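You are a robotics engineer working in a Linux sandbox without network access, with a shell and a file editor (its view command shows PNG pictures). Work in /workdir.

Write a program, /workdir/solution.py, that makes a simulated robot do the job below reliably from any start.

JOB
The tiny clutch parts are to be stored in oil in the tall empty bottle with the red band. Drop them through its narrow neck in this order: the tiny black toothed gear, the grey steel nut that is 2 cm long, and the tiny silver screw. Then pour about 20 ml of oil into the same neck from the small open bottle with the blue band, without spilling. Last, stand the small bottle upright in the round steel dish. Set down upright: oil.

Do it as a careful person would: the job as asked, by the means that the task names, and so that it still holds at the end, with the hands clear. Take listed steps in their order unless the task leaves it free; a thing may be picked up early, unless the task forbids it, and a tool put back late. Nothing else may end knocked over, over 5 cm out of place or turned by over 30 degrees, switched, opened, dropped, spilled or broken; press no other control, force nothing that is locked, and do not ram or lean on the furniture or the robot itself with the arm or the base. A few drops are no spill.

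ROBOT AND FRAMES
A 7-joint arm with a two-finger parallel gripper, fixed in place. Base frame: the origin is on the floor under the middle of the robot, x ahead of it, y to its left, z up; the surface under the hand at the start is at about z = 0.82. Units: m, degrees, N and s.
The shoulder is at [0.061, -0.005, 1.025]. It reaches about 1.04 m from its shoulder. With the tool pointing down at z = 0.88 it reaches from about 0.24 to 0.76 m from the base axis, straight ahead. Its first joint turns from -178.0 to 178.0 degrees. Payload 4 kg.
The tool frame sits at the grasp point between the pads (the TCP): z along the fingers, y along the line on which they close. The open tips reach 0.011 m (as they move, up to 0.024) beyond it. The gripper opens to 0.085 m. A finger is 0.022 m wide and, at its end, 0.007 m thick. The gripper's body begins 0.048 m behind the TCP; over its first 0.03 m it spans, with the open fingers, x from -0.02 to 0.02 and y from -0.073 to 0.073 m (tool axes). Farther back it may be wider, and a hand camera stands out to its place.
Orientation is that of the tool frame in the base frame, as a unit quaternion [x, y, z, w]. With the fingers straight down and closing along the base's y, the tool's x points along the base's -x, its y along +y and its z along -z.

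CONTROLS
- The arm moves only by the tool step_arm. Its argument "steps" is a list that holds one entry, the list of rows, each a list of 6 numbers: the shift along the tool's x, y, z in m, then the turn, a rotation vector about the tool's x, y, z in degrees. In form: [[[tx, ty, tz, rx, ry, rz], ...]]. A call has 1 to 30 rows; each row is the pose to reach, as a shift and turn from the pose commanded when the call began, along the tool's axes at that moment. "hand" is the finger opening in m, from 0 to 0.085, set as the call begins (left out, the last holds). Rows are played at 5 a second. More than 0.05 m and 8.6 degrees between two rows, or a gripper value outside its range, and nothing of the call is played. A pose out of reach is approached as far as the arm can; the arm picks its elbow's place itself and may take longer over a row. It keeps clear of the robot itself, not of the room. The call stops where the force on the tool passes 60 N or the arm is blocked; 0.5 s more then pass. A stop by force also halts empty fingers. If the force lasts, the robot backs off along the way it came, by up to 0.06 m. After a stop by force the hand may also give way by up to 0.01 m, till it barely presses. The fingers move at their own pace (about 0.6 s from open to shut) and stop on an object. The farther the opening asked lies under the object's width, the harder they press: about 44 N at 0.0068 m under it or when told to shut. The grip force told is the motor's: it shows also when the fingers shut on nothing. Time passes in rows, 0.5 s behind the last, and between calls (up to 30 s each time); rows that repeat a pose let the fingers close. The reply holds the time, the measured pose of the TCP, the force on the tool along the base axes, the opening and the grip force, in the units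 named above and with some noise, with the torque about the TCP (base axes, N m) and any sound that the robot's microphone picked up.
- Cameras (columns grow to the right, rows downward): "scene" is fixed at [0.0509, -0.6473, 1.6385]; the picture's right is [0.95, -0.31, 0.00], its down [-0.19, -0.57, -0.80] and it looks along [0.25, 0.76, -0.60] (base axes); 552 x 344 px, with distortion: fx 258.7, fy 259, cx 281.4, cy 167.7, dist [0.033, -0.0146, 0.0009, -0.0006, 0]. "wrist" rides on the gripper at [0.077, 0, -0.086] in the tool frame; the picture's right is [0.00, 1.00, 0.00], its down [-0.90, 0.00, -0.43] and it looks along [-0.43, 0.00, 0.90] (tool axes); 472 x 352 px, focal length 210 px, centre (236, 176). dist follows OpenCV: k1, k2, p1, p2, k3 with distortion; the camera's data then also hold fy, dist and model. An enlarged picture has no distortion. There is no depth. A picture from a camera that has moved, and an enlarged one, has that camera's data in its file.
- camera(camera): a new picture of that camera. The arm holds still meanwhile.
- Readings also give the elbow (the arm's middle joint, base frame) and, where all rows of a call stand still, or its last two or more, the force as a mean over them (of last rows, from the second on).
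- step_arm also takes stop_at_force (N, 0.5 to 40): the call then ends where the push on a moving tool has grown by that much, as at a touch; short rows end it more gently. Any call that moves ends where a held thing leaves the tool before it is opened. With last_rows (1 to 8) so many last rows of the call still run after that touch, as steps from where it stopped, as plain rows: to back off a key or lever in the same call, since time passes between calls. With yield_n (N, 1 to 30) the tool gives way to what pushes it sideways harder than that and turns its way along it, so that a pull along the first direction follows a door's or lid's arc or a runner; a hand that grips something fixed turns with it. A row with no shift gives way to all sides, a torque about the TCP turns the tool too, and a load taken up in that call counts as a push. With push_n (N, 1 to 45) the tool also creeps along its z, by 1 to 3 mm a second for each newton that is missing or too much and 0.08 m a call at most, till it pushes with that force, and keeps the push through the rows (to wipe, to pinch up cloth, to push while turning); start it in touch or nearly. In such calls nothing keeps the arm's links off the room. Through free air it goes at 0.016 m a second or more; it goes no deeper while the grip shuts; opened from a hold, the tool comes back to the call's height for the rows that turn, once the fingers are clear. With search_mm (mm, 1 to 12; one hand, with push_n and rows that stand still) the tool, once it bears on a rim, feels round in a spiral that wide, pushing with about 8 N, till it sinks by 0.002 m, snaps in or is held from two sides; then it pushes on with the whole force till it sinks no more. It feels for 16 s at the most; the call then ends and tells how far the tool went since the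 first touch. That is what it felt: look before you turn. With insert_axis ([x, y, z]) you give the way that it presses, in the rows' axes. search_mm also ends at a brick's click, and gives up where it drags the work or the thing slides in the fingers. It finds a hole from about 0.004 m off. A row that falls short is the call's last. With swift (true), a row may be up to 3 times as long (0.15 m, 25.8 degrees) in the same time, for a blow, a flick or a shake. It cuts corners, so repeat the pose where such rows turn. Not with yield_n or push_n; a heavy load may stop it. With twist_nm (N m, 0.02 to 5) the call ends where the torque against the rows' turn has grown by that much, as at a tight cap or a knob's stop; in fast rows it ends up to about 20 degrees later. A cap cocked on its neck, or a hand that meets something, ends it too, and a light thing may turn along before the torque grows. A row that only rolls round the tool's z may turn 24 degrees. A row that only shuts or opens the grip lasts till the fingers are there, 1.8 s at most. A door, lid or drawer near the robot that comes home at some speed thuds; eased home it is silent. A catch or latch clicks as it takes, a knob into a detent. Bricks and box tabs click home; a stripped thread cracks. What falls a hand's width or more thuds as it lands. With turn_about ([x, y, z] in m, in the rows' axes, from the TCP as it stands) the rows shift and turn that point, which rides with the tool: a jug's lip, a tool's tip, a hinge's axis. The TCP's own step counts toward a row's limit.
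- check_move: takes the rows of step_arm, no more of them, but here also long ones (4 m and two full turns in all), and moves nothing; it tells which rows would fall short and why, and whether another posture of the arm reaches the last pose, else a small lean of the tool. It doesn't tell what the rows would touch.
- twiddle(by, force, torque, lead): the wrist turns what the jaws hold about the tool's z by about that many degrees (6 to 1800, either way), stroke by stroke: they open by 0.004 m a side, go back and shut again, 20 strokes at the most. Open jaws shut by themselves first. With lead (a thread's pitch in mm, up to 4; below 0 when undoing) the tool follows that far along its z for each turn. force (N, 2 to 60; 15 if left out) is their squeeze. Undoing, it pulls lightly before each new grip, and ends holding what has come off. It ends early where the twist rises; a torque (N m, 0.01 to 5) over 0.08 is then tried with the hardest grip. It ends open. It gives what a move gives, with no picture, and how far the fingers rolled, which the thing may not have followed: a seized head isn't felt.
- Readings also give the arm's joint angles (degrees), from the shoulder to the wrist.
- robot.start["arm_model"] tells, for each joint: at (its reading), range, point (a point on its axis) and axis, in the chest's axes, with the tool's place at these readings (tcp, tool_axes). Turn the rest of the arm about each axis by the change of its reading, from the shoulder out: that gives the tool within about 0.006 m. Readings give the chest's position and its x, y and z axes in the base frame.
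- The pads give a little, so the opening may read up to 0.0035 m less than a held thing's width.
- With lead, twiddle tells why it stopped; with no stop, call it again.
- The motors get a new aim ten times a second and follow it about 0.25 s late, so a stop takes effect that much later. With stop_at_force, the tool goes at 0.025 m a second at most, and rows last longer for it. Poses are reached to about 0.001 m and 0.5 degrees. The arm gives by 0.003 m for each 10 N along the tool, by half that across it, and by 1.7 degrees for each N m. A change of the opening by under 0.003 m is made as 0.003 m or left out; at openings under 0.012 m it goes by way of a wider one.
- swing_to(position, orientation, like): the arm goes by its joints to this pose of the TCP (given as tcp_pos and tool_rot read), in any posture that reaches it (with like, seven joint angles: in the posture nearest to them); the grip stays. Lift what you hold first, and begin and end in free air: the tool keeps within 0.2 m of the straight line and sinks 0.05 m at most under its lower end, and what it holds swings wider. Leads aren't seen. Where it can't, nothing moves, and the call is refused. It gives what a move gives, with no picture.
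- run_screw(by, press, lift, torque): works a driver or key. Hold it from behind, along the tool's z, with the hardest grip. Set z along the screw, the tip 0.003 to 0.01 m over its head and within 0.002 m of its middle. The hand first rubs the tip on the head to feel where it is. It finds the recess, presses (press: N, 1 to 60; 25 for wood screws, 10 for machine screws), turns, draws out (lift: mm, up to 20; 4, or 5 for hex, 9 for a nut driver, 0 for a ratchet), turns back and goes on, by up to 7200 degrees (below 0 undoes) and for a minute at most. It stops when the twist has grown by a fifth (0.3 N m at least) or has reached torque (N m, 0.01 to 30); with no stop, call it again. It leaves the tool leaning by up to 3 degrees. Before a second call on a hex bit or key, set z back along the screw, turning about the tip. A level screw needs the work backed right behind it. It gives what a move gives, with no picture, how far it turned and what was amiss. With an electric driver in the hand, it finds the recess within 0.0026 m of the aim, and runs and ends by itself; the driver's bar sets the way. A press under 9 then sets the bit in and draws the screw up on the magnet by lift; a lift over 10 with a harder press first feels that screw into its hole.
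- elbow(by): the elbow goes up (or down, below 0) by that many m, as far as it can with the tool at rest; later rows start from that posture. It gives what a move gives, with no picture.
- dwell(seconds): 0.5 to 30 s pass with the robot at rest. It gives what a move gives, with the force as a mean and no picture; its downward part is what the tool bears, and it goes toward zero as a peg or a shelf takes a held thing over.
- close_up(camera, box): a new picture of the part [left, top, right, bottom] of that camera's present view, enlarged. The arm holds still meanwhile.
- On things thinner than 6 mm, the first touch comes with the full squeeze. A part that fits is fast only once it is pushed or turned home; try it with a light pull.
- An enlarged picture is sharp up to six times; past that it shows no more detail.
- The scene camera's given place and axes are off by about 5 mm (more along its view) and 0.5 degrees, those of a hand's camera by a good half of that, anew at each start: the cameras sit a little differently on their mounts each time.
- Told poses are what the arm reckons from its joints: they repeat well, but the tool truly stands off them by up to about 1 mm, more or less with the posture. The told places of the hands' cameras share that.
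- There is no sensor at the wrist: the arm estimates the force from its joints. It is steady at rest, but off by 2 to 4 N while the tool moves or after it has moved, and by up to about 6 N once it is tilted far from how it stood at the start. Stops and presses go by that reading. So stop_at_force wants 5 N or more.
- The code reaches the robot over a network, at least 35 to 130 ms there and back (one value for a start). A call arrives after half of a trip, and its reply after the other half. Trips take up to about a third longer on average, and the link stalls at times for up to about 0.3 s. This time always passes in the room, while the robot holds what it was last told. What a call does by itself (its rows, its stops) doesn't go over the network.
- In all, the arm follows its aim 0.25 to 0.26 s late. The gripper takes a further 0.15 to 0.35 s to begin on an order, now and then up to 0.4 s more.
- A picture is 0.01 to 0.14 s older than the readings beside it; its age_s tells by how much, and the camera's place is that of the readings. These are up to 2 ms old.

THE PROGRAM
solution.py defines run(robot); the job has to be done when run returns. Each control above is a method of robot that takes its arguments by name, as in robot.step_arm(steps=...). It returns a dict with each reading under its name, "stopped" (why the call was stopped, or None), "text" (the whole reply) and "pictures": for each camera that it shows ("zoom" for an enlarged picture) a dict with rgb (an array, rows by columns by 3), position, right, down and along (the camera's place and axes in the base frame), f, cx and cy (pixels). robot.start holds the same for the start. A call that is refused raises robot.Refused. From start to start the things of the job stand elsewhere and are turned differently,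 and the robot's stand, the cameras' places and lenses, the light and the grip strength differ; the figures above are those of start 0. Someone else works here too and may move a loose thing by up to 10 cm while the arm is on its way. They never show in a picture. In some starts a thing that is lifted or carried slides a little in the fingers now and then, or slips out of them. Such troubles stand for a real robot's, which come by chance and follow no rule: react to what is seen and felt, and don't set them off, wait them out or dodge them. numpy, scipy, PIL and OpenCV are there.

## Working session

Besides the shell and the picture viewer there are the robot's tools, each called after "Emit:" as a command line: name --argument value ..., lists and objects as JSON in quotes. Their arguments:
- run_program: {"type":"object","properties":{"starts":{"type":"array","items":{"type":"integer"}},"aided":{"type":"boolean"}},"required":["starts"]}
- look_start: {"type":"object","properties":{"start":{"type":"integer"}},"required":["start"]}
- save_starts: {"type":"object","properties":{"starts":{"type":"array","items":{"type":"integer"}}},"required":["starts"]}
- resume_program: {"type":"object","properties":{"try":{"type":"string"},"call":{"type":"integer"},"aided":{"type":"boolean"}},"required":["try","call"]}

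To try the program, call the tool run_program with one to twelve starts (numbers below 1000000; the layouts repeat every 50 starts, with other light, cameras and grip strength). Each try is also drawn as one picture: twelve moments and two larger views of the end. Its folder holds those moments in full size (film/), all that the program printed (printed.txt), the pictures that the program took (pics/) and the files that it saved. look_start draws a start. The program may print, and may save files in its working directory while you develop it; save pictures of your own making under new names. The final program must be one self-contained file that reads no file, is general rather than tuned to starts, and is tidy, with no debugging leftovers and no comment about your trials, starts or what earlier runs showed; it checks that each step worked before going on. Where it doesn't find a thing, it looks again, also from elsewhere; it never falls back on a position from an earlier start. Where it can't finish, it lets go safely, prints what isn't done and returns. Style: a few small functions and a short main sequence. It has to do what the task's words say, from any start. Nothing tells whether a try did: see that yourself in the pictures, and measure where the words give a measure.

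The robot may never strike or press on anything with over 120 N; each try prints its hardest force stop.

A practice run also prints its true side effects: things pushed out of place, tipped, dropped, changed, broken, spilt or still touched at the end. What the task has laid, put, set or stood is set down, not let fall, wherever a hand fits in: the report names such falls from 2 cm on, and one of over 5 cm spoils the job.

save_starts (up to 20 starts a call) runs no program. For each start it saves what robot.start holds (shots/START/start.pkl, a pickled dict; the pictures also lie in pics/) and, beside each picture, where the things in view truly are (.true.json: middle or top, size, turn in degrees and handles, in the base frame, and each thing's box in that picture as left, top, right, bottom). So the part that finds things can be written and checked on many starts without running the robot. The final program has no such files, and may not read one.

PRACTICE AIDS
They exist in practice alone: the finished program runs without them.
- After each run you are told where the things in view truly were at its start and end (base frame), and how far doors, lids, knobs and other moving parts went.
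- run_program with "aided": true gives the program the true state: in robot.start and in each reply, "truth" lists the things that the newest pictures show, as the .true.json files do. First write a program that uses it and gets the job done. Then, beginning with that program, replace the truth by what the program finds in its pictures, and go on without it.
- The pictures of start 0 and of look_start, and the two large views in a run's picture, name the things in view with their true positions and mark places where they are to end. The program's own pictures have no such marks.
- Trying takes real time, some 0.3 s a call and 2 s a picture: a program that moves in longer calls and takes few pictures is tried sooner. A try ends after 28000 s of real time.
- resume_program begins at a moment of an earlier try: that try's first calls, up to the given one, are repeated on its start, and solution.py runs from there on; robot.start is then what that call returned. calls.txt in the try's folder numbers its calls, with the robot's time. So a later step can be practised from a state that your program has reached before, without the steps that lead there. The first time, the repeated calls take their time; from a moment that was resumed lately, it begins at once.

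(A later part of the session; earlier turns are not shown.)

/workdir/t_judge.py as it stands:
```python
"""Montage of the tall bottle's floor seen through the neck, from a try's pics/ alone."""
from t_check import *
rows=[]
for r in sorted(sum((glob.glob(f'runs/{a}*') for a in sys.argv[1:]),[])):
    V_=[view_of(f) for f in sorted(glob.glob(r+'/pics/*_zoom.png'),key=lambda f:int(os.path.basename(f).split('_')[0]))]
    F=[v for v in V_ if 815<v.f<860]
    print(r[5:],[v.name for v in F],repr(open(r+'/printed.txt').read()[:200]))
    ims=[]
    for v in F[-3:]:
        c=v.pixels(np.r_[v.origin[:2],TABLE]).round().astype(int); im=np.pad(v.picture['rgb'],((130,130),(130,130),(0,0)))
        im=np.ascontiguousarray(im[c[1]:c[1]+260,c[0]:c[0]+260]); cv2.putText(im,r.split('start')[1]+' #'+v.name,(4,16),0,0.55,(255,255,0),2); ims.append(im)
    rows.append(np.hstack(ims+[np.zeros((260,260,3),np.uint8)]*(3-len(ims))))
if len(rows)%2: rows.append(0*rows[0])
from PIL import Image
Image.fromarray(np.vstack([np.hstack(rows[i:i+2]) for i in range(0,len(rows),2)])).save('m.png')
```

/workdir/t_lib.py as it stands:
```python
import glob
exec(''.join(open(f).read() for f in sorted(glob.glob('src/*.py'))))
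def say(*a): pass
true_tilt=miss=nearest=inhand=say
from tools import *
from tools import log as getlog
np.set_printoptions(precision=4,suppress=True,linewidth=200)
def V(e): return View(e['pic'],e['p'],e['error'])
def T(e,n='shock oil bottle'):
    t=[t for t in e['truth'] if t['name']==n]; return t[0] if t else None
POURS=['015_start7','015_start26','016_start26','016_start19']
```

Emit:
run_program --starts '[42,43,44,45,46,47,48,49,1517,2726,3934,5103]'

```text
start 42: the program ran to its end; ended at 380 s after 276 calls; force stops 0; side effects: none; picture: runs/061_start42/film.png
truly, at the start (base frame, m): fuel bottle middle [0.311, 0.037, 0.904], turned 169.0 degrees; shock oil bottle middle [0.423, 0.425, 0.864], turned 7.0 degrees; steel parts dish middle [0.565, -0.229, 0.832], turned 131.0 degrees
truly, at the end (base frame, m): fuel bottle middle [0.311, 0.037, 0.904], turned 169.0 degrees; shock oil bottle middle [0.565, -0.227, 0.868], turned -66.0 degrees; steel parts dish middle [0.565, -0.229, 0.832], turned 131.0 degrees; nitro engine middle [0.702, -0.087, 0.865], turned -110.0 degrees; bench scale tare button middle [0.694, -0.42, 0.839], slid to -0.0 (shut 0.0, open 0.002); bench scale middle [0.78, -0.365, 0.829], turned -90.0 degrees; clutch shoe middle [0.667, 0.096, 0.822], turned -51.0 degrees; rear foam wheel middle [0.759, 0.054, 0.85], turned -57.0 degrees
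truly, parts that move: rear belt pulley turns from 0 (shut) to 360 (open) degrees: 1.9 at the start, 1.4 to 1.9 on the way, 1.4 at the end; rear left suspension arm turns from 0 (shut) to 4 (open) degrees: -0 at the start, -0 to -0 on the way, -0 at the end; brake lever turns from 0 (shut) to 25 (open) degrees: -0 at the start, -0 to -0 on the way, -0 at the end; spur gear turns from 0 (shut) to 360 (open) degrees: 1.9 at the start, 1.9 to 1.9 on the way, 1.9 at the end; tank lid turns from 0 (shut) to 85 (open) degrees: -0 at the start, -0 to -0 on the way, -0 at the end; rear right suspension arm turns from 0 (shut) to 4 (open) degrees: -0 at the start, -0 to -0 on the way, -0 at the end; bench scale tare button slides from 0 (shut) to 2 (open) mm: -0 at the start, -0 to -0 on the way, -0 at the end; front belt pulley turns from 0 (shut) to 360 (open) degrees: 1.4 at the start, 1.1 to 2 on the way, 1.1 at the end

start 43: the program ran to its end; ended at 334 s after 258 calls; force stops 0; side effects: none; picture: runs/061_start43/film.png
truly, at the start (base frame, m): fuel bottle middle [0.409, 0.064, 0.904], turned -35.0 degrees; shock oil bottle middle [0.304, 0.116, 0.864], turned 27.0 degrees; steel parts dish middle [0.508, -0.213, 0.832], turned 175.0 degrees; front foam wheel middle [0.566, 0.223, 0.85], turned -57.0 degrees; clutch shoe middle [0.617, 0.046, 0.822], turned -51.0 degrees
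truly, at the end (base frame, m): fuel bottle middle [0.409, 0.064, 0.904], turned -35.0 degrees; shock oil bottle middle [0.507, -0.211, 0.868], turned -4.0 degrees; steel parts dish middle [0.508, -0.213, 0.832], turned 175.0 degrees; nitro engine middle [0.652, -0.137, 0.865], turned -110.0 degrees; clutch shoe middle [0.617, 0.046, 0.822], turned -51.0 degrees; thrust ring middle [0.642, 0.034, 0.821], turned -90.0 degrees; cup washer middle [0.633, 0.051, 0.821], turned -90.0 degrees; rear foam wheel middle [0.709, 0.004, 0.85], turned -57.0 degrees; clutch shoe middle [0.619, 0.073, 0.822], turned -54.0 degrees; clutch bell middle [0.672, 0.058, 0.833], turned -90.0 degrees; flywheel middle [0.645, 0.097, 0.826], turned -54.0 degrees; rear left suspension arm middle [0.733, 0.021, 0.839], turned to -0.0 degrees (shut 0.0, open 4.0); rear belt pulley middle [0.717, 0.058, 0.852], turned to 1.9 degrees (shut 0.0, open 360.0); exhaust coupler middle [0.631, 0.133, 0.833], turned -90.0 degrees; exhaust coupler middle [0.617, 0.15, 0.833], turned -90.0 degrees; bench scale middle [0.73, -0.415, 0.829], turned -90.0 degrees
truly, parts that move: front left steering knuckle turns from -18 (shut) to 18 (open) degrees: -0 at the start, -0 to -0 on the way, -0 at the end; front belt pulley turns from 0 (shut) to 360 (open) degrees: 1.4 at the start, 1.4 to 1.4 on the way, 1.4 at the end; front left suspension arm turns from 0 (shut) to 4 (open) degrees: -0 at the start, -0 to -0 on the way, -0 at the end; tank lid turns from 0 (shut) to 85 (open) degrees: -0 at the start, -0 to -0 on the way, -0 at the end; rear belt pulley turns from 0 (shut) to 360 (open) degrees: 1.9 at the start, 1.9 to 1.9 on the way, 1.9 at the end; brake lever turns from 0 (shut) to 25 (open) degrees: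 -0 at the start, -0 to -0 on the way, -0 at the end; rear left suspension arm turns from 0 (shut) to 4 (open) degrees: -0 at the start, -0 to -0 on the way, -0 at the end; bench scale tare button slides from 0 (shut) to 2 (open) mm: -0 at the start, -0 to -0 on the way, -0 at the end

start 44: the program ran to its end; ended at 338 s after 256 calls; force stops 0; side effects: none; picture: runs/061_start44/film.png
truly, at the start (base frame, m): fuel bottle middle [0.348, 0.103, 0.904], turned -76.0 degrees; shock oil bottle middle [0.248, 0.193, 0.864], turned 31.0 degrees; steel parts dish middle [0.507, -0.337, 0.832], turned 80.0 degrees
truly, at the end (base frame, m): fuel bottle middle [0.348, 0.103, 0.904], turned -76.0 degrees; shock oil bottle middle [0.507, -0.336, 0.868], turned -17.0 degrees; steel parts dish middle [0.507, -0.337, 0.832], turned 80.0 degrees; nitro engine middle [0.652, -0.137, 0.865], turned -110.0 degrees; bench scale middle [0.73, -0.415, 0.829], turned -90.0 degrees; shop rag middle [0.612, -0.617, 0.823], its own corners [[0.508, -0.519, 0.823], [0.513, -0.716, 0.823], [0.711, -0.712, 0.824], [0.706, -0.515, 0.823]], 100% lying open; clutch shoe middle [0.617, 0.046, 0.822], turned -51.0 degrees; rear foam wheel middle [0.709, 0.004, 0.85], turned -57.0 degrees
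truly, parts that move: front belt pulley turns from 0 (shut) to 360 (open) degrees: 1.4 at the start, 1.4 to 1.4 on the way, 1.4 at the end; front left suspension arm turns from 0 (shut) to 4 (open) degrees: -0 at the start, -0 to -0 on the way, -0 at the end; tank lid turns from 0 (shut) to 85 (open) degrees: -0 at the start, -0 to -0 on the way, -0 at the end; rear belt pulley turns from 0 (shut) to 360 (open) degrees: 1.9 at the start, 1.9 to 1.9 on the way, 1.9 at the end; brake lever turns from 0 (shut) to 25 (open) degrees: -0 at the start, -0 to -0 on the way, -0 at the end; rear left suspension arm turns from 0 (shut) to 4 (open) degrees: -0 at the start, -0 to -0 on the way, -0 at the end; bench scale tare button slides from 0 (shut) to 2 (open) mm: -0 at the start, -0 to -0 on the way, -0 at the end; front right suspension arm turns from 0 (shut) to 4 (open) degrees: -0 at the start, -0 to -0 on the way, -0 at the end

start 45: the program ran to its end; ended at 441 s after 320 calls; force stops 0; side effects: none; picture: runs/061_start45/film.png
truly, at the start (base frame, m): fuel bottle middle [0.425, 0.072, 0.904], turned -108.0 degrees; shock oil bottle middle [0.44, -0.031, 0.864], turned 26.0 degrees; steel parts dish middle [0.592, -0.263, 0.832], turned 13.0 degrees
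truly, at the end (base frame, m): fuel bottle middle [0.426, 0.071, 0.904], turned -108.0 degrees; shock oil bottle middle [0.59, -0.264, 0.868], turned 9.0 degrees; steel parts dish middle [0.592, -0.263, 0.832], turned 13.0 degrees; nitro engine middle [0.752, -0.137, 0.865], turned -110.0 degrees; bench scale tare button middle [0.744, -0.47, 0.839], slid to -0.0 (shut 0.0, open 0.002); clutch shoe middle [0.717, 0.046, 0.822], turned -51.0 degrees; rear foam wheel middle [0.809, 0.004, 0.85], turned -57.0 degrees; bench scale middle [0.83, -0.415, 0.829], turned -90.0 degrees; clutch shoe middle [0.719, 0.072, 0.822], turned -54.0 degrees; clutch bell middle [0.772, 0.058, 0.833], turned -90.0 degrees
truly, parts that move: front belt pulley turns from 0 (shut) to 360 (open) degrees: 1.4 at the start, 1.4 to 1.4 on the way, 1.4 at the end; front left suspension arm turns from 0 (shut) to 4 (open) degrees: -0 at the start, -0 to -0 on the way, -0 at the end; tank lid turns from 0 (shut) to 85 (open) degrees: -0 at the start, -0 to -0 on the way, -0 at the end; rear belt pulley turns from 0 (shut) to 360 (open) degrees: 1.9 at the start, 1.9 to 1.9 on the way, 1.9 at the end; bench scale tare button slides from 0 (shut) to 2 (open) mm: -0 at the start, -0 to -0 on the way, -0 at the end; rear left suspension arm turns from 0 (shut) to 4 (open) degrees: -0 at the start, -0 to -0 on the way, -0 at the end; front right suspension arm turns from 0 (shut) to 4 (open) degrees: -0 at the start, -0 to -0 on the way, -0 at the end; front left steering knuckle turns from -18 (shut) to 18 (open) degrees: -0 at the start, -0 to -0 on the way, -0 at the end

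start 46: the program ran to its end; ended at 360 s after 271 calls; force stops 0; side effects: none; picture: runs/061_start46/film.png
truly, at the start (base frame, m): fuel bottle middle [0.49, 0.066, 0.904], turned 166.0 degrees; shock oil bottle middle [0.348, 0.312, 0.864], turned 95.0 degrees; steel parts dish middle [0.556, -0.373, 0.832], turned 109.0 degrees
truly, at the end (base frame, m): fuel bottle middle [0.49, 0.066, 0.904], turned 166.0 degrees; shock oil bottle middle [0.556, -0.374, 0.868], turned 10.0 degrees; steel parts dish middle [0.556, -0.373, 0.832], turned 109.0 degrees; nitro engine middle [0.702, -0.137, 0.865], turned -110.0 degrees; bench scale middle [0.78, -0.415, 0.829], turned -90.0 degrees; shop rag middle [0.662, -0.617, 0.823], its own corners [[0.558, -0.519, 0.823], [0.563, -0.716, 0.823], [0.761, -0.712, 0.824], [0.756, -0.515, 0.823]], 100% lying open
truly, parts that move: front belt pulley turns from 0 (shut) to 360 (open) degrees: 1.4 at the start, 1.4 to 1.4 on the way, 1.4 at the end; front left suspension arm turns from 0 (shut) to 4 (open) degrees: -0 at the start, -0 to -0 on the way, -0 at the end; rear belt pulley turns from 0 (shut) to 360 (open) degrees: 1.9 at the start, 1.9 to 1.9 on the way, 1.9 at the end; tank lid turns from 0 (shut) to 85 (open) degrees: -0 at the start, -0 to -0 on the way, -0 at the end; rear left suspension arm turns from 0 (shut) to 4 (open) degrees: -0 at the start, -0 to -0 on the way, -0 at the end; brake lever turns from 0 (shut) to 25 (open) degrees: -0 at the start, -0 to -0 on the way, -0 at the end; spur gear turns from 0 (shut) to 360 (open) degrees: 1.9 at the start, 1.9 to 1.9 on the way, 1.9 at the end; bench scale tare button slides from 0 (shut) to 2 (open) mm: -0 at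 the start, -0 to -0 on the way, -0 at the end

start 47: the program ran to its end; ended at 366 s after 284 calls; force stops 0; side effects: none; picture: runs/061_start47/film.png
truly, at the start (base frame, m): fuel bottle middle [0.503, 0.142, 0.904], turned -146.0 degrees; shock oil bottle middle [0.475, 0.266, 0.864], turned 173.0 degrees; steel parts dish middle [0.542, -0.101, 0.832], turned -73.0 degrees
truly, at the end (base frame, m): fuel bottle middle [0.504, 0.139, 0.904], turned -147.0 degrees; shock oil bottle middle [0.542, -0.097, 0.868], turned 139.0 degrees; steel parts dish middle [0.542, -0.101, 0.832], turned -73.0 degrees; nitro engine middle [0.702, -0.087, 0.865], turned -110.0 degrees; clutch shoe middle [0.667, 0.096, 0.822], turned -51.0 degrees; clutch shoe middle [0.669, 0.122, 0.822], turned -54.0 degrees; rear foam wheel middle [0.759, 0.054, 0.85], turned -57.0 degrees; flywheel middle [0.695, 0.146, 0.826], turned -54.0 degrees; exhaust coupler middle [0.668, 0.2, 0.833], turned -90.0 degrees; exhaust coupler middle [0.655, 0.215, 0.833], turned -90.0 degrees; front belt pulley middle [0.671, 0.237, 0.842], turned to 1.4 degrees (shut 0.0, open 360.0); front foam wheel middle [0.616, 0.273, 0.85], turned -57.0 degrees
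truly, parts that move: front belt pulley turns from 0 (shut) to 360 (open) degrees: 1.4 at the start, 1.4 to 1.4 on the way, 1.4 at the end; front left suspension arm turns from 0 (shut) to 4 (open) degrees: -0 at the start, -0 to -0 on the way, -0 at the end; tank lid turns from 0 (shut) to 85 (open) degrees: -0 at the start, -0 to -0 on the way, -0 at the end; rear belt pulley turns from 0 (shut) to 360 (open) degrees: 1.9 at the start, 1.9 to 1.9 on the way, 1.9 at the end; rear left suspension arm turns from 0 (shut) to 4 (open) degrees: -0 at the start, -0 to -0 on the way, -0 at the end; front left steering knuckle turns from -18 (shut) to 18 (open) degrees: -0 at the start, -0 to -0 on the way, -0 at the end; front left tie rod turns from -20 (shut) to 20 (open) degrees: 0 at the start, 0 to 0 on the way, 0 at the end; bench scale tare button slides from 0 (shut) to 2 (open) mm: -0 at the start, -0 to -0 on the way, -0 at the end

start 48: the program ran to its end; ended at 425 s after 294 calls; force stops 0; side effects: none; picture: runs/061_start48/film.png
truly, at the start (base frame, m): fuel bottle middle [0.43, -0.142, 0.904], turned -98.0 degrees; shock oil bottle middle [0.407, -0.03, 0.864], turned 93.0 degrees; steel parts dish middle [0.594, -0.359, 0.832], turned 57.0 degrees
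truly, at the end (base frame, m): fuel bottle middle [0.43, -0.144, 0.904], turned -98.0 degrees; shock oil bottle middle [0.594, -0.357, 0.868], turned 76.0 degrees; steel parts dish middle [0.594, -0.359, 0.832], turned 58.0 degrees; nitro engine middle [0.752, -0.187, 0.865], turned -110.0 degrees; bench scale middle [0.83, -0.465, 0.829], turned -90.0 degrees; clutch shoe middle [0.717, -0.004, 0.822], turned -51.0 degrees; rear foam wheel middle [0.809, -0.046, 0.85], turned -57.0 degrees
truly, parts that move: front belt pulley turns from 0 (shut) to 360 (open) degrees: 1.4 at the start, 1.4 to 1.4 on the way, 1.4 at the end; front left suspension arm turns from 0 (shut) to 4 (open) degrees: -0 at the start, -0 to -0 on the way, -0 at the end; tank lid turns from 0 (shut) to 85 (open) degrees: -0 at the start, -0 to -0 on the way, -0 at the end; front left steering knuckle turns from -18 (shut) to 18 (open) degrees: -0 at the start, -0 to -0 on the way, -0 at the end; rear belt pulley turns from 0 (shut) to 360 (open) degrees: 1.9 at the start, 1.9 to 1.9 on the way, 1.9 at the end; rear left suspension arm turns from 0 (shut) to 4 (open) degrees: -0 at the start, -0 to -0 on the way, -0 at the end; front right suspension arm turns from 0 (shut) to 4 (open) degrees: -0 at the start, -0 to -0 on the way, -0 at the end; front left axle turns from 0 (shut) to 360 (open) degrees: -1 at the start, -1 to -1 on the way, -1 at the end

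start 49: the program ran to its end; ended at 339 s after 267 calls; force stops 0; side effects: none; picture: runs/061_start49/film.png
truly, at the start (base frame, m): fuel bottle middle [0.457, 0.093, 0.904], turned -103.0 degrees; shock oil bottle middle [0.511, 0.19, 0.864], turned 61.0 degrees; steel parts dish middle [0.557, -0.152, 0.832], turned 160.0 degrees
truly, at the end (base frame, m): fuel bottle middle [0.457, 0.093, 0.904], turned -103.0 degrees; shock oil bottle middle [0.558, -0.151, 0.868], turned 142.0 degrees; steel parts dish middle [0.557, -0.152, 0.832], turned 160.0 degrees; nitro engine middle [0.702, -0.137, 0.865], turned -110.0 degrees; clutch shoe middle [0.667, 0.046, 0.822], turned -51.0 degrees; thrust ring middle [0.692, 0.034, 0.821], turned -90.0 degrees; cup washer middle [0.683, 0.051, 0.821], turned -90.0 degrees; clutch shoe middle [0.669, 0.073, 0.822], turned -54.0 degrees; rear foam wheel middle [0.759, 0.004, 0.85], turned -57.0 degrees; clutch bell middle [0.722, 0.058, 0.833], turned -90.0 degrees; flywheel middle [0.695, 0.097, 0.826], turned -54.0 degrees; rear belt pulley middle [0.767, 0.058, 0.852], turned to 1.9 degrees (shut 0.0, open 360.0); exhaust coupler middle [0.681, 0.133, 0.833], turned -90.0 degrees; rear left suspension arm middle [0.783, 0.021, 0.839], turned to -0.0 degrees (shut 0.0, open 4.0); exhaust coupler middle [0.667, 0.15, 0.833], turned -90.0 degrees; exhaust coupler middle [0.655, 0.165, 0.833], turned -90.0 degrees
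truly, parts that move: front belt pulley turns from 0 (shut) to 360 (open) degrees: 1.4 at the start, 1.4 to 1.4 on the way, 1.4 at the end; front left suspension arm turns from 0 (shut) to 4 (open) degrees: -0 at the start, -0 to -0 on the way, -0 at the end; tank lid turns from 0 (shut) to 85 (open) degrees: -0 at the start, -0 to -0 on the way, -0 at the end; rear belt pulley turns from 0 (shut) to 360 (open) degrees: 1.9 at the start, 1.9 to 1.9 on the way, 1.9 at the end; rear left suspension arm turns from 0 (shut) to 4 (open) degrees: -0 at the start, -0 to -0 on the way, -0 at the end; front left tie rod turns from -20 (shut) to 20 (open) degrees: 0 at the start, 0 to 0 on the way, 0 at the end; front left steering knuckle turns from -18 (shut) to 18 (open) degrees: -0 at the start, -0 to -0 on the way, -0 at the end; front right suspension arm turns from 0 (shut) to 4 (open) degrees: -0 at the start, -0 to -0 on the way, -0 at the end

start 1517: the program ran to its end; ended at 368 s after 275 calls; force stops 0; side effects: none; picture: runs/061_start1517/film.png
truly, at the start (base frame, m): fuel bottle middle [0.499, -0.183, 0.904], turned 166.0 degrees; shock oil bottle middle [0.423, 0.351, 0.864], turned -16.0 degrees; steel parts dish middle [0.568, -0.371, 0.832], turned 113.0 degrees
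truly, at the end (base frame, m): fuel bottle middle [0.499, -0.182, 0.904], turned 166.0 degrees; shock oil bottle middle [0.568, -0.37, 0.868], turned -95.0 degrees; steel parts dish middle [0.568, -0.371, 0.832], turned 113.0 degrees; bench scale tare button middle [0.694, -0.47, 0.839], slid to -0.0 (shut 0.0, open 0.002); nitro engine middle [0.702, -0.137, 0.865], turned -110.0 degrees; bench scale middle [0.78, -0.415, 0.829], turned -90.0 degrees; shop rag middle [0.662, -0.617, 0.823], its own corners [[0.558, -0.519, 0.823], [0.563, -0.716, 0.823], [0.761, -0.712, 0.824], [0.756, -0.515, 0.823]], 100% lying open; tyre sander switch middle [0.916, -0.375, 0.888], slid to 0.0 (shut 0.0, open 0.012)
truly, parts that move: rear belt pulley turns from 0 (shut) to 360 (open) degrees: 1.9 at the start, 1.9 to 1.9 on the way, 1.9 at the end; rear left suspension arm turns from 0 (shut) to 4 (open) degrees: -0 at the start, -0 to -0 on the way, -0 at the end; brake lever turns from 0 (shut) to 25 (open) degrees: -0 at the start, -0 to -0 on the way, -0 at the end; bench scale tare button slides from 0 (shut) to 2 (open) mm: -0 at the start, -0 to -0 on the way, -0 at the end; front belt pulley turns from 0 (shut) to 360 (open) degrees: 1.4 at the start, 1.4 to 1.4 on the way, 1.4 at the end; spur gear turns from 0 (shut) to 360 (open) degrees: 1.9 at the start, 1.9 to 1.9 on the way, 1.9 at the end; tank lid turns from 0 (shut) to 85 (open) degrees: -0 at the start, -0 to -0 on the way, -0 at the end; rear right suspension arm turns from 0 (shut) to 4 (open) degrees: -0 at the start, -0 to -0 on the way, -0 at the end

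start 2726: the program ran to its end; ended at 366 s after 267 calls; force stops 0; side effects: none; picture: runs/061_start2726/film.png
truly, at the start (base frame, m): fuel bottle middle [0.426, -0.04, 0.904], turned 96.0 degrees; shock oil bottle middle [0.259, 0.1, 0.864], turned -99.0 degrees; steel parts dish middle [0.504, -0.242, 0.832], turned -80.0 degrees; front foam wheel middle [0.566, 0.223, 0.85], turned -57.0 degrees
truly, at the end (base frame, m): fuel bottle middle [0.426, -0.04, 0.904], turned 96.0 degrees; shock oil bottle middle [0.505, -0.239, 0.868], turned -4.0 degrees; steel parts dish middle [0.504, -0.242, 0.832], turned -80.0 degrees; nitro engine middle [0.652, -0.137, 0.865], turned -110.0 degrees; clutch shoe middle [0.617, 0.046, 0.822], turned -51.0 degrees; thrust ring middle [0.642, 0.034, 0.821], turned -90.0 degrees; cup washer middle [0.633, 0.051, 0.821], turned -90.0 degrees; rear foam wheel middle [0.709, 0.004, 0.85], turned -57.0 degrees; clutch shoe middle [0.619, 0.072, 0.822], turned -54.0 degrees; bench scale middle [0.73, -0.415, 0.829], turned -90.0 degrees; flywheel middle [0.645, 0.096, 0.826], turned -54.0 degrees
truly, parts that move: front belt pulley turns from 0 (shut) to 360 (open) degrees: 1.4 at the start, 1.4 to 1.4 on the way, 1.4 at the end; front left suspension arm turns from 0 (shut) to 4 (open) degrees: -0 at the start, -0 to -0 on the way, -0 at the end; rear belt pulley turns from 0 (shut) to 360 (open) degrees: 1.9 at the start, 1.9 to 1.9 on the way, 1.9 at the end; rear left suspension arm turns from 0 (shut) to 4 (open) degrees: -0 at the start, -0 to -0 on the way, -0 at the end; brake lever turns from 0 (shut) to 25 (open) degrees: -0 at the start, -0 to -0 on the way, -0 at the end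; tank lid turns from 0 (shut) to 85 (open) degrees: -0 at the start, -0 to -0 on the way, -0 at the end; front left tie rod turns from -20 (shut) to 20 (open) degrees: 0 at the start, 0 to 0 on the way, 0 at the end; front left steering knuckle turns from -18 (shut) to 18 (open) degrees: -0 at the start, -0 to -0 on the way, -0 at the end

start 3934: the program ran to its end; ended at 373 s after 276 calls; force stops 0; side effects: none; picture: runs/061_start3934/film.png
truly, at the start (base frame, m): fuel bottle middle [0.468, 0.123, 0.904], turned -155.0 degrees; shock oil bottle middle [0.295, 0.178, 0.864], turned 98.0 degrees; steel parts dish middle [0.581, -0.247, 0.832], turned -93.0 degrees
truly, at the end (base frame, m): fuel bottle middle [0.468, 0.123, 0.904], turned -155.0 degrees; shock oil bottle middle [0.58, -0.247, 0.868], turned 15.0 degrees; steel parts dish middle [0.581, -0.247, 0.832], turned -93.0 degrees; nitro engine middle [0.702, -0.087, 0.865], turned -110.0 degrees; bench scale middle [0.78, -0.365, 0.829], turned -90.0 degrees; clutch shoe middle [0.667, 0.096, 0.822], turned -51.0 degrees; rear foam wheel middle [0.759, 0.054, 0.85], turned -57.0 degrees; clutch shoe middle [0.669, 0.122, 0.822], turned -54.0 degrees; clutch bell middle [0.722, 0.108, 0.833], turned -90.0 degrees; shop rag middle [0.662, -0.567, 0.823], its own corners [[0.558, -0.469, 0.823], [0.563, -0.666, 0.823], [0.761, -0.662, 0.824], [0.756, -0.465, 0.823]], 100% lying open; rear left suspension arm middle [0.783, 0.071, 0.839], turned to -0.0 degrees (shut 0.0, open 4.0)
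truly, parts that move: front belt pulley turns from 0 (shut) to 360 (open) degrees: 1.4 at the start, 1.4 to 1.4 on the way, 1.4 at the end; front left suspension arm turns from 0 (shut) to 4 (open) degrees: -0 at the start, -0 to -0 on the way, -0 at the end; tank lid turns from 0 (shut) to 85 (open) degrees: -0 at the start, -0 to -0 on the way, -0 at the end; rear belt pulley turns from 0 (shut) to 360 (open) degrees: 1.9 at the start, 1.9 to 1.9 on the way, 1.9 at the end; rear left suspension arm turns from 0 (shut) to 4 (open) degrees: -0 at the start, -0 to -0 on the way, -0 at the end; bench scale tare button slides from 0 (shut) to 2 (open) mm: -0 at the start, -0 to -0 on the way, -0 at the end; front left tie rod turns from -20 (shut) to 20 (open) degrees: 0 at the start, 0 to 0 on the way, 0 at the end; front left steering knuckle turns from -18 (shut) to 18 (open) degrees: -0 at the start, -0 to -0 on the way, -0 at the end

start 5103: the program ran to its end; ended at 401 s after 289 calls; force stops 0; side effects: none; picture: runs/061_start5103/film.png
truly, at the start (base frame, m): fuel bottle middle [0.473, 0.177, 0.904], turned -148.0 degrees; shock oil bottle middle [0.385, 0.199, 0.864], turned -162.0 degrees; steel parts dish middle [0.612, -0.254, 0.832], turned 69.0 degrees
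truly, at the end (base frame, m): fuel bottle middle [0.473, 0.177, 0.904], turned -148.0 degrees; shock oil bottle middle [0.611, -0.253, 0.868], turned 146.0 degrees; steel parts dish middle [0.612, -0.254, 0.832], turned 69.0 degrees; nitro engine middle [0.752, -0.137, 0.865], turned -110.0 degrees; clutch shoe middle [0.717, 0.046, 0.822], turned -51.0 degrees; thrust ring middle [0.742, 0.034, 0.821], turned -90.0 degrees; rear foam wheel middle [0.809, 0.004, 0.85], turned -57.0 degrees; cup washer middle [0.733, 0.051, 0.821], turned -90.0 degrees; bench scale middle [0.83, -0.415, 0.829], turned -90.0 degrees; clutch shoe middle [0.719, 0.072, 0.822], turned -54.0 degrees; clutch bell middle [0.772, 0.058, 0.833], turned -90.0 degrees; rear left suspension arm middle [0.833, 0.021, 0.839], turned to -0.0 degrees (shut 0.0, open 4.0); rear belt pulley middle [0.817, 0.057, 0.852], turned to 1.9 degrees (shut 0.0, open 360.0); flywheel middle [0.745, 0.096, 0.826], turned -54.0 degrees
truly, parts that move: front left suspension arm turns from 0 (shut) to 4 (open) degrees: -0 at the start, -0 to -0 on the way, -0 at the end; tank lid turns from 0 (shut) to 85 (open) degrees: -0 at the start, -0 to -0 on the way, -0 at the end; front right suspension arm turns from 0 (shut) to 4 (open) degrees: -0 at the start, -0 to -0 on the way, -0 at the end; front right steering knuckle turns from -18 (shut) to 18 (open) degrees: -0 at the start, -0 to -0 on the way, -0 at the end; rear belt pulley turns from 0 (shut) to 360 (open) degrees: 1.9 at the start, 1.9 to 1.9 on the way, 1.9 at the end; bench scale tare button slides from 0 (shut) to 2 (open) mm: -0 at the start, -0 to -0 on the way, -0 at the end; rear left suspension arm turns from 0 (shut) to 4 (open) degrees: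 -0 at the start, -0 to -0 on the way, -0 at the end; front belt pulley turns from 0 (shut) to 360 (open) degrees: 1.4 at the start, 1.4 to 1.4 on the way, 1.4 at the end
```

```bash
cd /workdir && md5sum solution.py sol_final_v7.py && python t_judge.py 061 && python t_check.py 061
```

```text
092792494bef86686456c7e04b58403d  solution.py
092792494bef86686456c7e04b58403d  sol_final_v7.py
061_start1517 ['032', '110', '143', '177'] ''
061_start2726 ['027', '095', '131', '168'] ''
061_start3934 ['027', '109', '145', '181'] ''
061_start42 ['027', '121', '158', '189'] ''
061_start43 ['027', '092', '128', '167'] ''
061_start44 ['027', '090', '131', '166'] ''
061_start45 ['027', '142', '174', '232'] ''
061_start46 ['027', '112', '147', '181'] ''
061_start47 ['027', '111', '149', '191'] ''
061_start48 ['027', '138', '170', '206'] ''
061_start49 ['027', '092', '130', '170'] ''
061_start5103 ['027', '133', '165', '201'] ''
061_start1517 before [(np.float64(41.8), 0.047), (np.float64(41.5), 0.049), (np.float64(41.3), 0.049), (np.float64(41.5), 0.049)] after [(np.float64(23.5), 0.051), (np.float64(22.5), 0.051)] ML 17.9
061_start2726 before [(np.float64(44.0), 0.045), (np.float64(44.0), 0.044), (np.float64(44.5), 0.048), (np.float64(44.3), 0.047)] after [(np.float64(24.8), 0.052), (np.float64(23.3), 0.052)] ML 19.3
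061_start3934 before [(np.float64(44.0), 0.041), (np.float64(44.0), 0.042), (np.float64(44.3), 0.041), (np.float64(44.3), 0.041)] after [(np.float64(21.5), 0.047), (np.float64(20.8), 0.047)] ML 22.5
061_start42 before [(np.float64(50.5), 0.049), (np.float64(50.3), 0.049), (np.float64(50.3), 0.049), (np.float64(50.3), 0.049)] after [(np.float64(30.5), 0.046), (np.float64(28.8), 0.046)] ML 19.7
061_start43 before [(np.float64(49.0), 0.05), (np.float64(49.0), 0.05), (np.float64(49.0), 0.05), (np.float64(48.8), 0.05)] after [(np.float64(29.3), 0.052), (np.float64(31.3), 0.052)] ML 19.6
061_start44 before [(np.float64(49.0), 0.048), (np.float64(49.3), 0.048), (np.float64(49.3), 0.049), (np.float64(48.8), 0.048)] after [(np.float64(29.3), 0.045), (np.float64(29.0), 0.045)] ML 19.8
061_start45 before [(np.float64(47.5), 0.05), (np.float64(48.0), 0.05), (np.float64(48.3), 0.05), (np.float64(48.3), 0.05)] after [(np.float64(25.3), 0.047), (np.float64(25.5), 0.048)] ML 22.5
061_start46 before [(np.float64(45.5), 0.048), (np.float64(46.0), 0.049), (np.float64(46.0), 0.047), (np.float64(45.8), 0.049)] after [(np.float64(27.8), 0.052), (np.float64(28.5), 0.052)] ML 18.0
061_start47 before [(np.float64(44.8), 0.044), (np.float64(45.0), 0.045), (np.float64(45.5), 0.045), (np.float64(44.5), 0.045)] after [(np.float64(25.5), 0.044), (np.float64(27.5), 0.044)] ML 19.3
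061_start48 before [(np.float64(46.8), 0.046), (np.float64(46.0), 0.038), (np.float64(46.5), 0.04), (np.float64(47.0), 0.04)] after [(np.float64(25.5), 0.044), (np.float64(25.8), 0.048)] ML 20.7
061_start49 before [(np.float64(45.3), 0.042), (np.float64(45.8), 0.046), (np.float64(46.0), 0.045), (np.float64(46.3), 0.045)] after [(np.float64(25.3), 0.044), (np.float64(25.5), 0.044)] ML 20.5
061_start5103 before [(np.float64(49.0), 0.05), (np.float64(49.5), 0.042), (np.float64(49.5), 0.043), (np.float64(49.5), 0.042)] after [(np.float64(27.0), 0.05), (np.float64(29.5), 0.048)] ML 22.4
mean 20.186062499999995 sd 1.5449391038598952
```

```bash
cd /workdir && ls runs | grep ^061 && cat t_judge.py && cat t_check.py && cat t_pourlog.py && cat t_pics.py
```

```text
061_start1517
061_start2726
061_start3934
061_start42
061_start43
061_start44
061_start45
061_start46
061_start47
061_start48
061_start49
061_start5103
"""Montage of the tall bottle's floor seen through the neck, from a try's pics/ alone."""
from t_check import *
rows=[]
for r in sorted(sum((glob.glob(f'runs/{a}*') for a in sys.argv[1:]),[])):
    V_=[view_of(f) for f in sorted(glob.glob(r+'/pics/*_zoom.png'),key=lambda f:int(os.path.basename(f).split('_')[0]))]
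    F=[v for v in V_ if 815<v.f<860]
    print(r[5:],[v.name for v in F],repr(open(r+'/printed.txt').read()[:200]))
    ims=[]
    for v in F[-3:]:
        c=v.pixels(np.r_[v.origin[:2],TABLE]).round().astype(int); im=np.pad(v.picture['rgb'],((130,130),(130,130),(0,0)))
        im=np.ascontiguousarray(im[c[1]:c[1]+260,c[0]:c[0]+260]); cv2.putText(im,r.split('start')[1]+' #'+v.name,(4,16),0,0.55,(255,255,0),2); ims.append(im)
    rows.append(np.hstack(ims+[np.zeros((260,260,3),np.uint8)]*(3-len(ims))))
if len(rows)%2: rows.append(0*rows[0])
from PIL import Image
Image.fromarray(np.vstack([np.hstack(rows[i:i+2]) for i in range(0,len(rows),2)])).save('m.png')
"""Offline judge from a try's pics/ alone: oil level before and after, and a montage of the tall bottle's bottom."""
from t_lib import *
import sys,re,os
from multiprocessing import Pool
def yellowness(rgb): return (rgb[..., :2].mean(-1) - rgb[..., 2]) / (rgb[..., 1] + rgb[..., 2] + 40)
def view_of(f):
    p=load(f); told=Rot.from_matrix(np.column_stack([p['right'],p['down'],p['along']])); tool=told*CAMERA_TURN.inv()
    v=View(p,p['position']-tool.apply(CAMERA_PLACE),np.zeros(6)); v.name=os.path.basename(f)[:3]
    v.pitch=np.degrees(np.arccos(np.clip(-tool.apply(UP)[2],-1,1))); v.pitch=90-v.pitch if tool.apply([1,0,0])[2]>0 else 90+v.pitch
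    return v
def gauge(v):
    hold=new_hold(v,first_hold())
    if hold is None or abs(hold.pitch-v.pitch)>7: return None
    c=v.tcp+v.tool.apply(hold.collar); rgb=cv2.GaussianBlur(v.rgb,(0,0),0.8); Y=yellowness(rgb)
    Y[cv2.dilate((blueness(rgb)>0.2).astype(np.uint8),disc(7))>0]=np.nan
    axis=(v.tool*hold.turn).apply(UP); best=[]
    for h in np.arange(0.012,0.057,0.00025):
        ring=circle(c-(OIL.top-h)*axis,0.0178+np.array([-0.0004,0.0004]),degrees=np.arange(0,360,3))
        sh=np.array([[x,y,0] for x in np.arange(-0.002,0.0021,0.00025) for y in np.arange(-0.002,0.0021,0.00025)])
        s=v.sample(Y,(ring[None]+sh[:,None,None]).reshape(len(sh),-1,3)).reshape(len(sh),-1,2)
        e=np.clip(s[...,0]-s[...,1],-0.06,0.06); sc=np.nansum(e,1)/(np.isfinite(e).sum(1)+15)
        best.append((sc.max(),h))
    s,h=max(best); return round(1000*h,1),round(float(s),3)
def job(r):
    V_=[view_of(f) for f in sorted(glob.glob(r+'/pics/*_zoom.png'),key=lambda f:int(os.path.basename(f).split('_')[0]))]
    tr=[v for v in V_ if 505<v.f<540 and 17<v.pitch and v.name>'000']
    side=[i for i,v in enumerate(V_) if 17<v.pitch<45 and 505<v.f<540]
    poured=[i for i,v in enumerate(V_) if v.pitch>112 and 505<v.f<540 and side and i>side[0]]
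    if not poured: return r,None,None,None,[]
    A=[gauge(V_[i]) for i in side if i<poured[0]][-4:]; B=[gauge(V_[i]) for i in side if i>poured[-1]][-3:]
    A=[a for a in A if a]; B=[b for b in B if b]
    ml=np.median([a[0] for a in A])-max(B,key=lambda b:b[1])[0] if A and B else None
    return r,A,B,ml,[V_[i].picture['rgb'] for i in range(len(V_)) if side[0]<i<poured[0] and V_[i].f>690][:1]
if __name__=='__main__':
    with Pool(2) as p:
        R=p.map(job,sorted(sum((glob.glob(f'runs/{a}*') for a in sys.argv[1:]),[])))
    for r,A,B,ml,_ in R: print(r[5:],'before',A,'after',B,'ML',ml and round(0.995*ml,1))
    m=[0.995*x[3] for x in R if x[3]]; print('mean',np.mean(m),'sd',np.std(m))
"""Replay the hold tracking on a try's pour pictures."""
from t_check import *
r='runs/'+sys.argv[1]
V_=[view_of(f) for f in sorted(glob.glob(r+'/pics/*_zoom.png'),key=lambda f:int(os.path.basename(f).split('_')[0]))]
first=next(i for i,v in enumerate(V_) if 17<v.pitch<45 and 505<v.f<540); hold=first_hold(); out=[]
for v in V_[first:]:
    if not 505<v.f<540: continue
    top=v.tcp+v.tool.apply(hold.collar); c,e=fit_ring(v,OIL,top,v.tool*hold.turn); slid=len(e)<=40 or np.linalg.norm(c-top)>0.0012
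    if slid: hold=new_hold(v,hold) or hold
    band=circle(v.tcp+v.tool.apply(hold.collar),OIL.radius-np.array([0.0012,0.0016,0.002]),v.tool*hold.turn,range(170,191,2)); _,g,b=v.sample(v.rgb,band).mean((0,1))
    out.append(f"{v.name}:{v.pitch-hold.pitch:.0f}/{b/g:.2f}"+(f" SLID {(1000*hold.collar).round(1)} {hold.pitch}" if slid else ''))
print(' '.join(out))
"""t_pics.py RUN first last [cols scale]: list and montage a try's pictures by number"""
from t_lib import *
import sys,os
def view_of(f):
    p=load(f); told=Rot.from_matrix(np.column_stack([p['right'],p['down'],p['along']])); tool=told*CAMERA_TURN.inv()
    v=View(p,p['position']-tool.apply(CAMERA_PLACE),np.zeros(6)); v.name=os.path.basename(f).split('_')[0]
    v.pitch=np.degrees(np.arccos(np.clip(-tool.apply(UP)[2],-1,1))); v.pitch=90-v.pitch if tool.apply([1,0,0])[2]>0 else 90+v.pitch
    return v
def files(r): return sorted(glob.glob(f'runs/{r}/pics/*_zoom.png'),key=lambda f:int(os.path.basename(f).split('_')[0]))
def views(r,a=0,b=1e9): return [view_of(f) for f in files(r) if a<=int(os.path.basename(f).split('_')[0])<=b]
def tag(v,t=None):
    im=np.ascontiguousarray(v.picture['rgb'][...,::-1]); cv2.putText(im,t or f'{v.name} z{v.f/209.5:.1f} p{v.pitch:.0f} h{v.tcp[2]:.3f}',(3,18),0,0.65,(0,255,255),2); return im
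if __name__=='__main__':
    V_=views(sys.argv[1],int(sys.argv[2]),int(sys.argv[3]))
    for v in V_: print(v.name,f'zoom {v.f/209.5:.1f} pitch {v.pitch:.0f} tcp',v.tcp.round(3),'aim',v.points(FRAME/2,TABLE*UP)[:2].round(3))
    if len(sys.argv)>4: mont([tag(v) for v in V_],'m.png',int(sys.argv[4]),float(sys.argv[5]))
```

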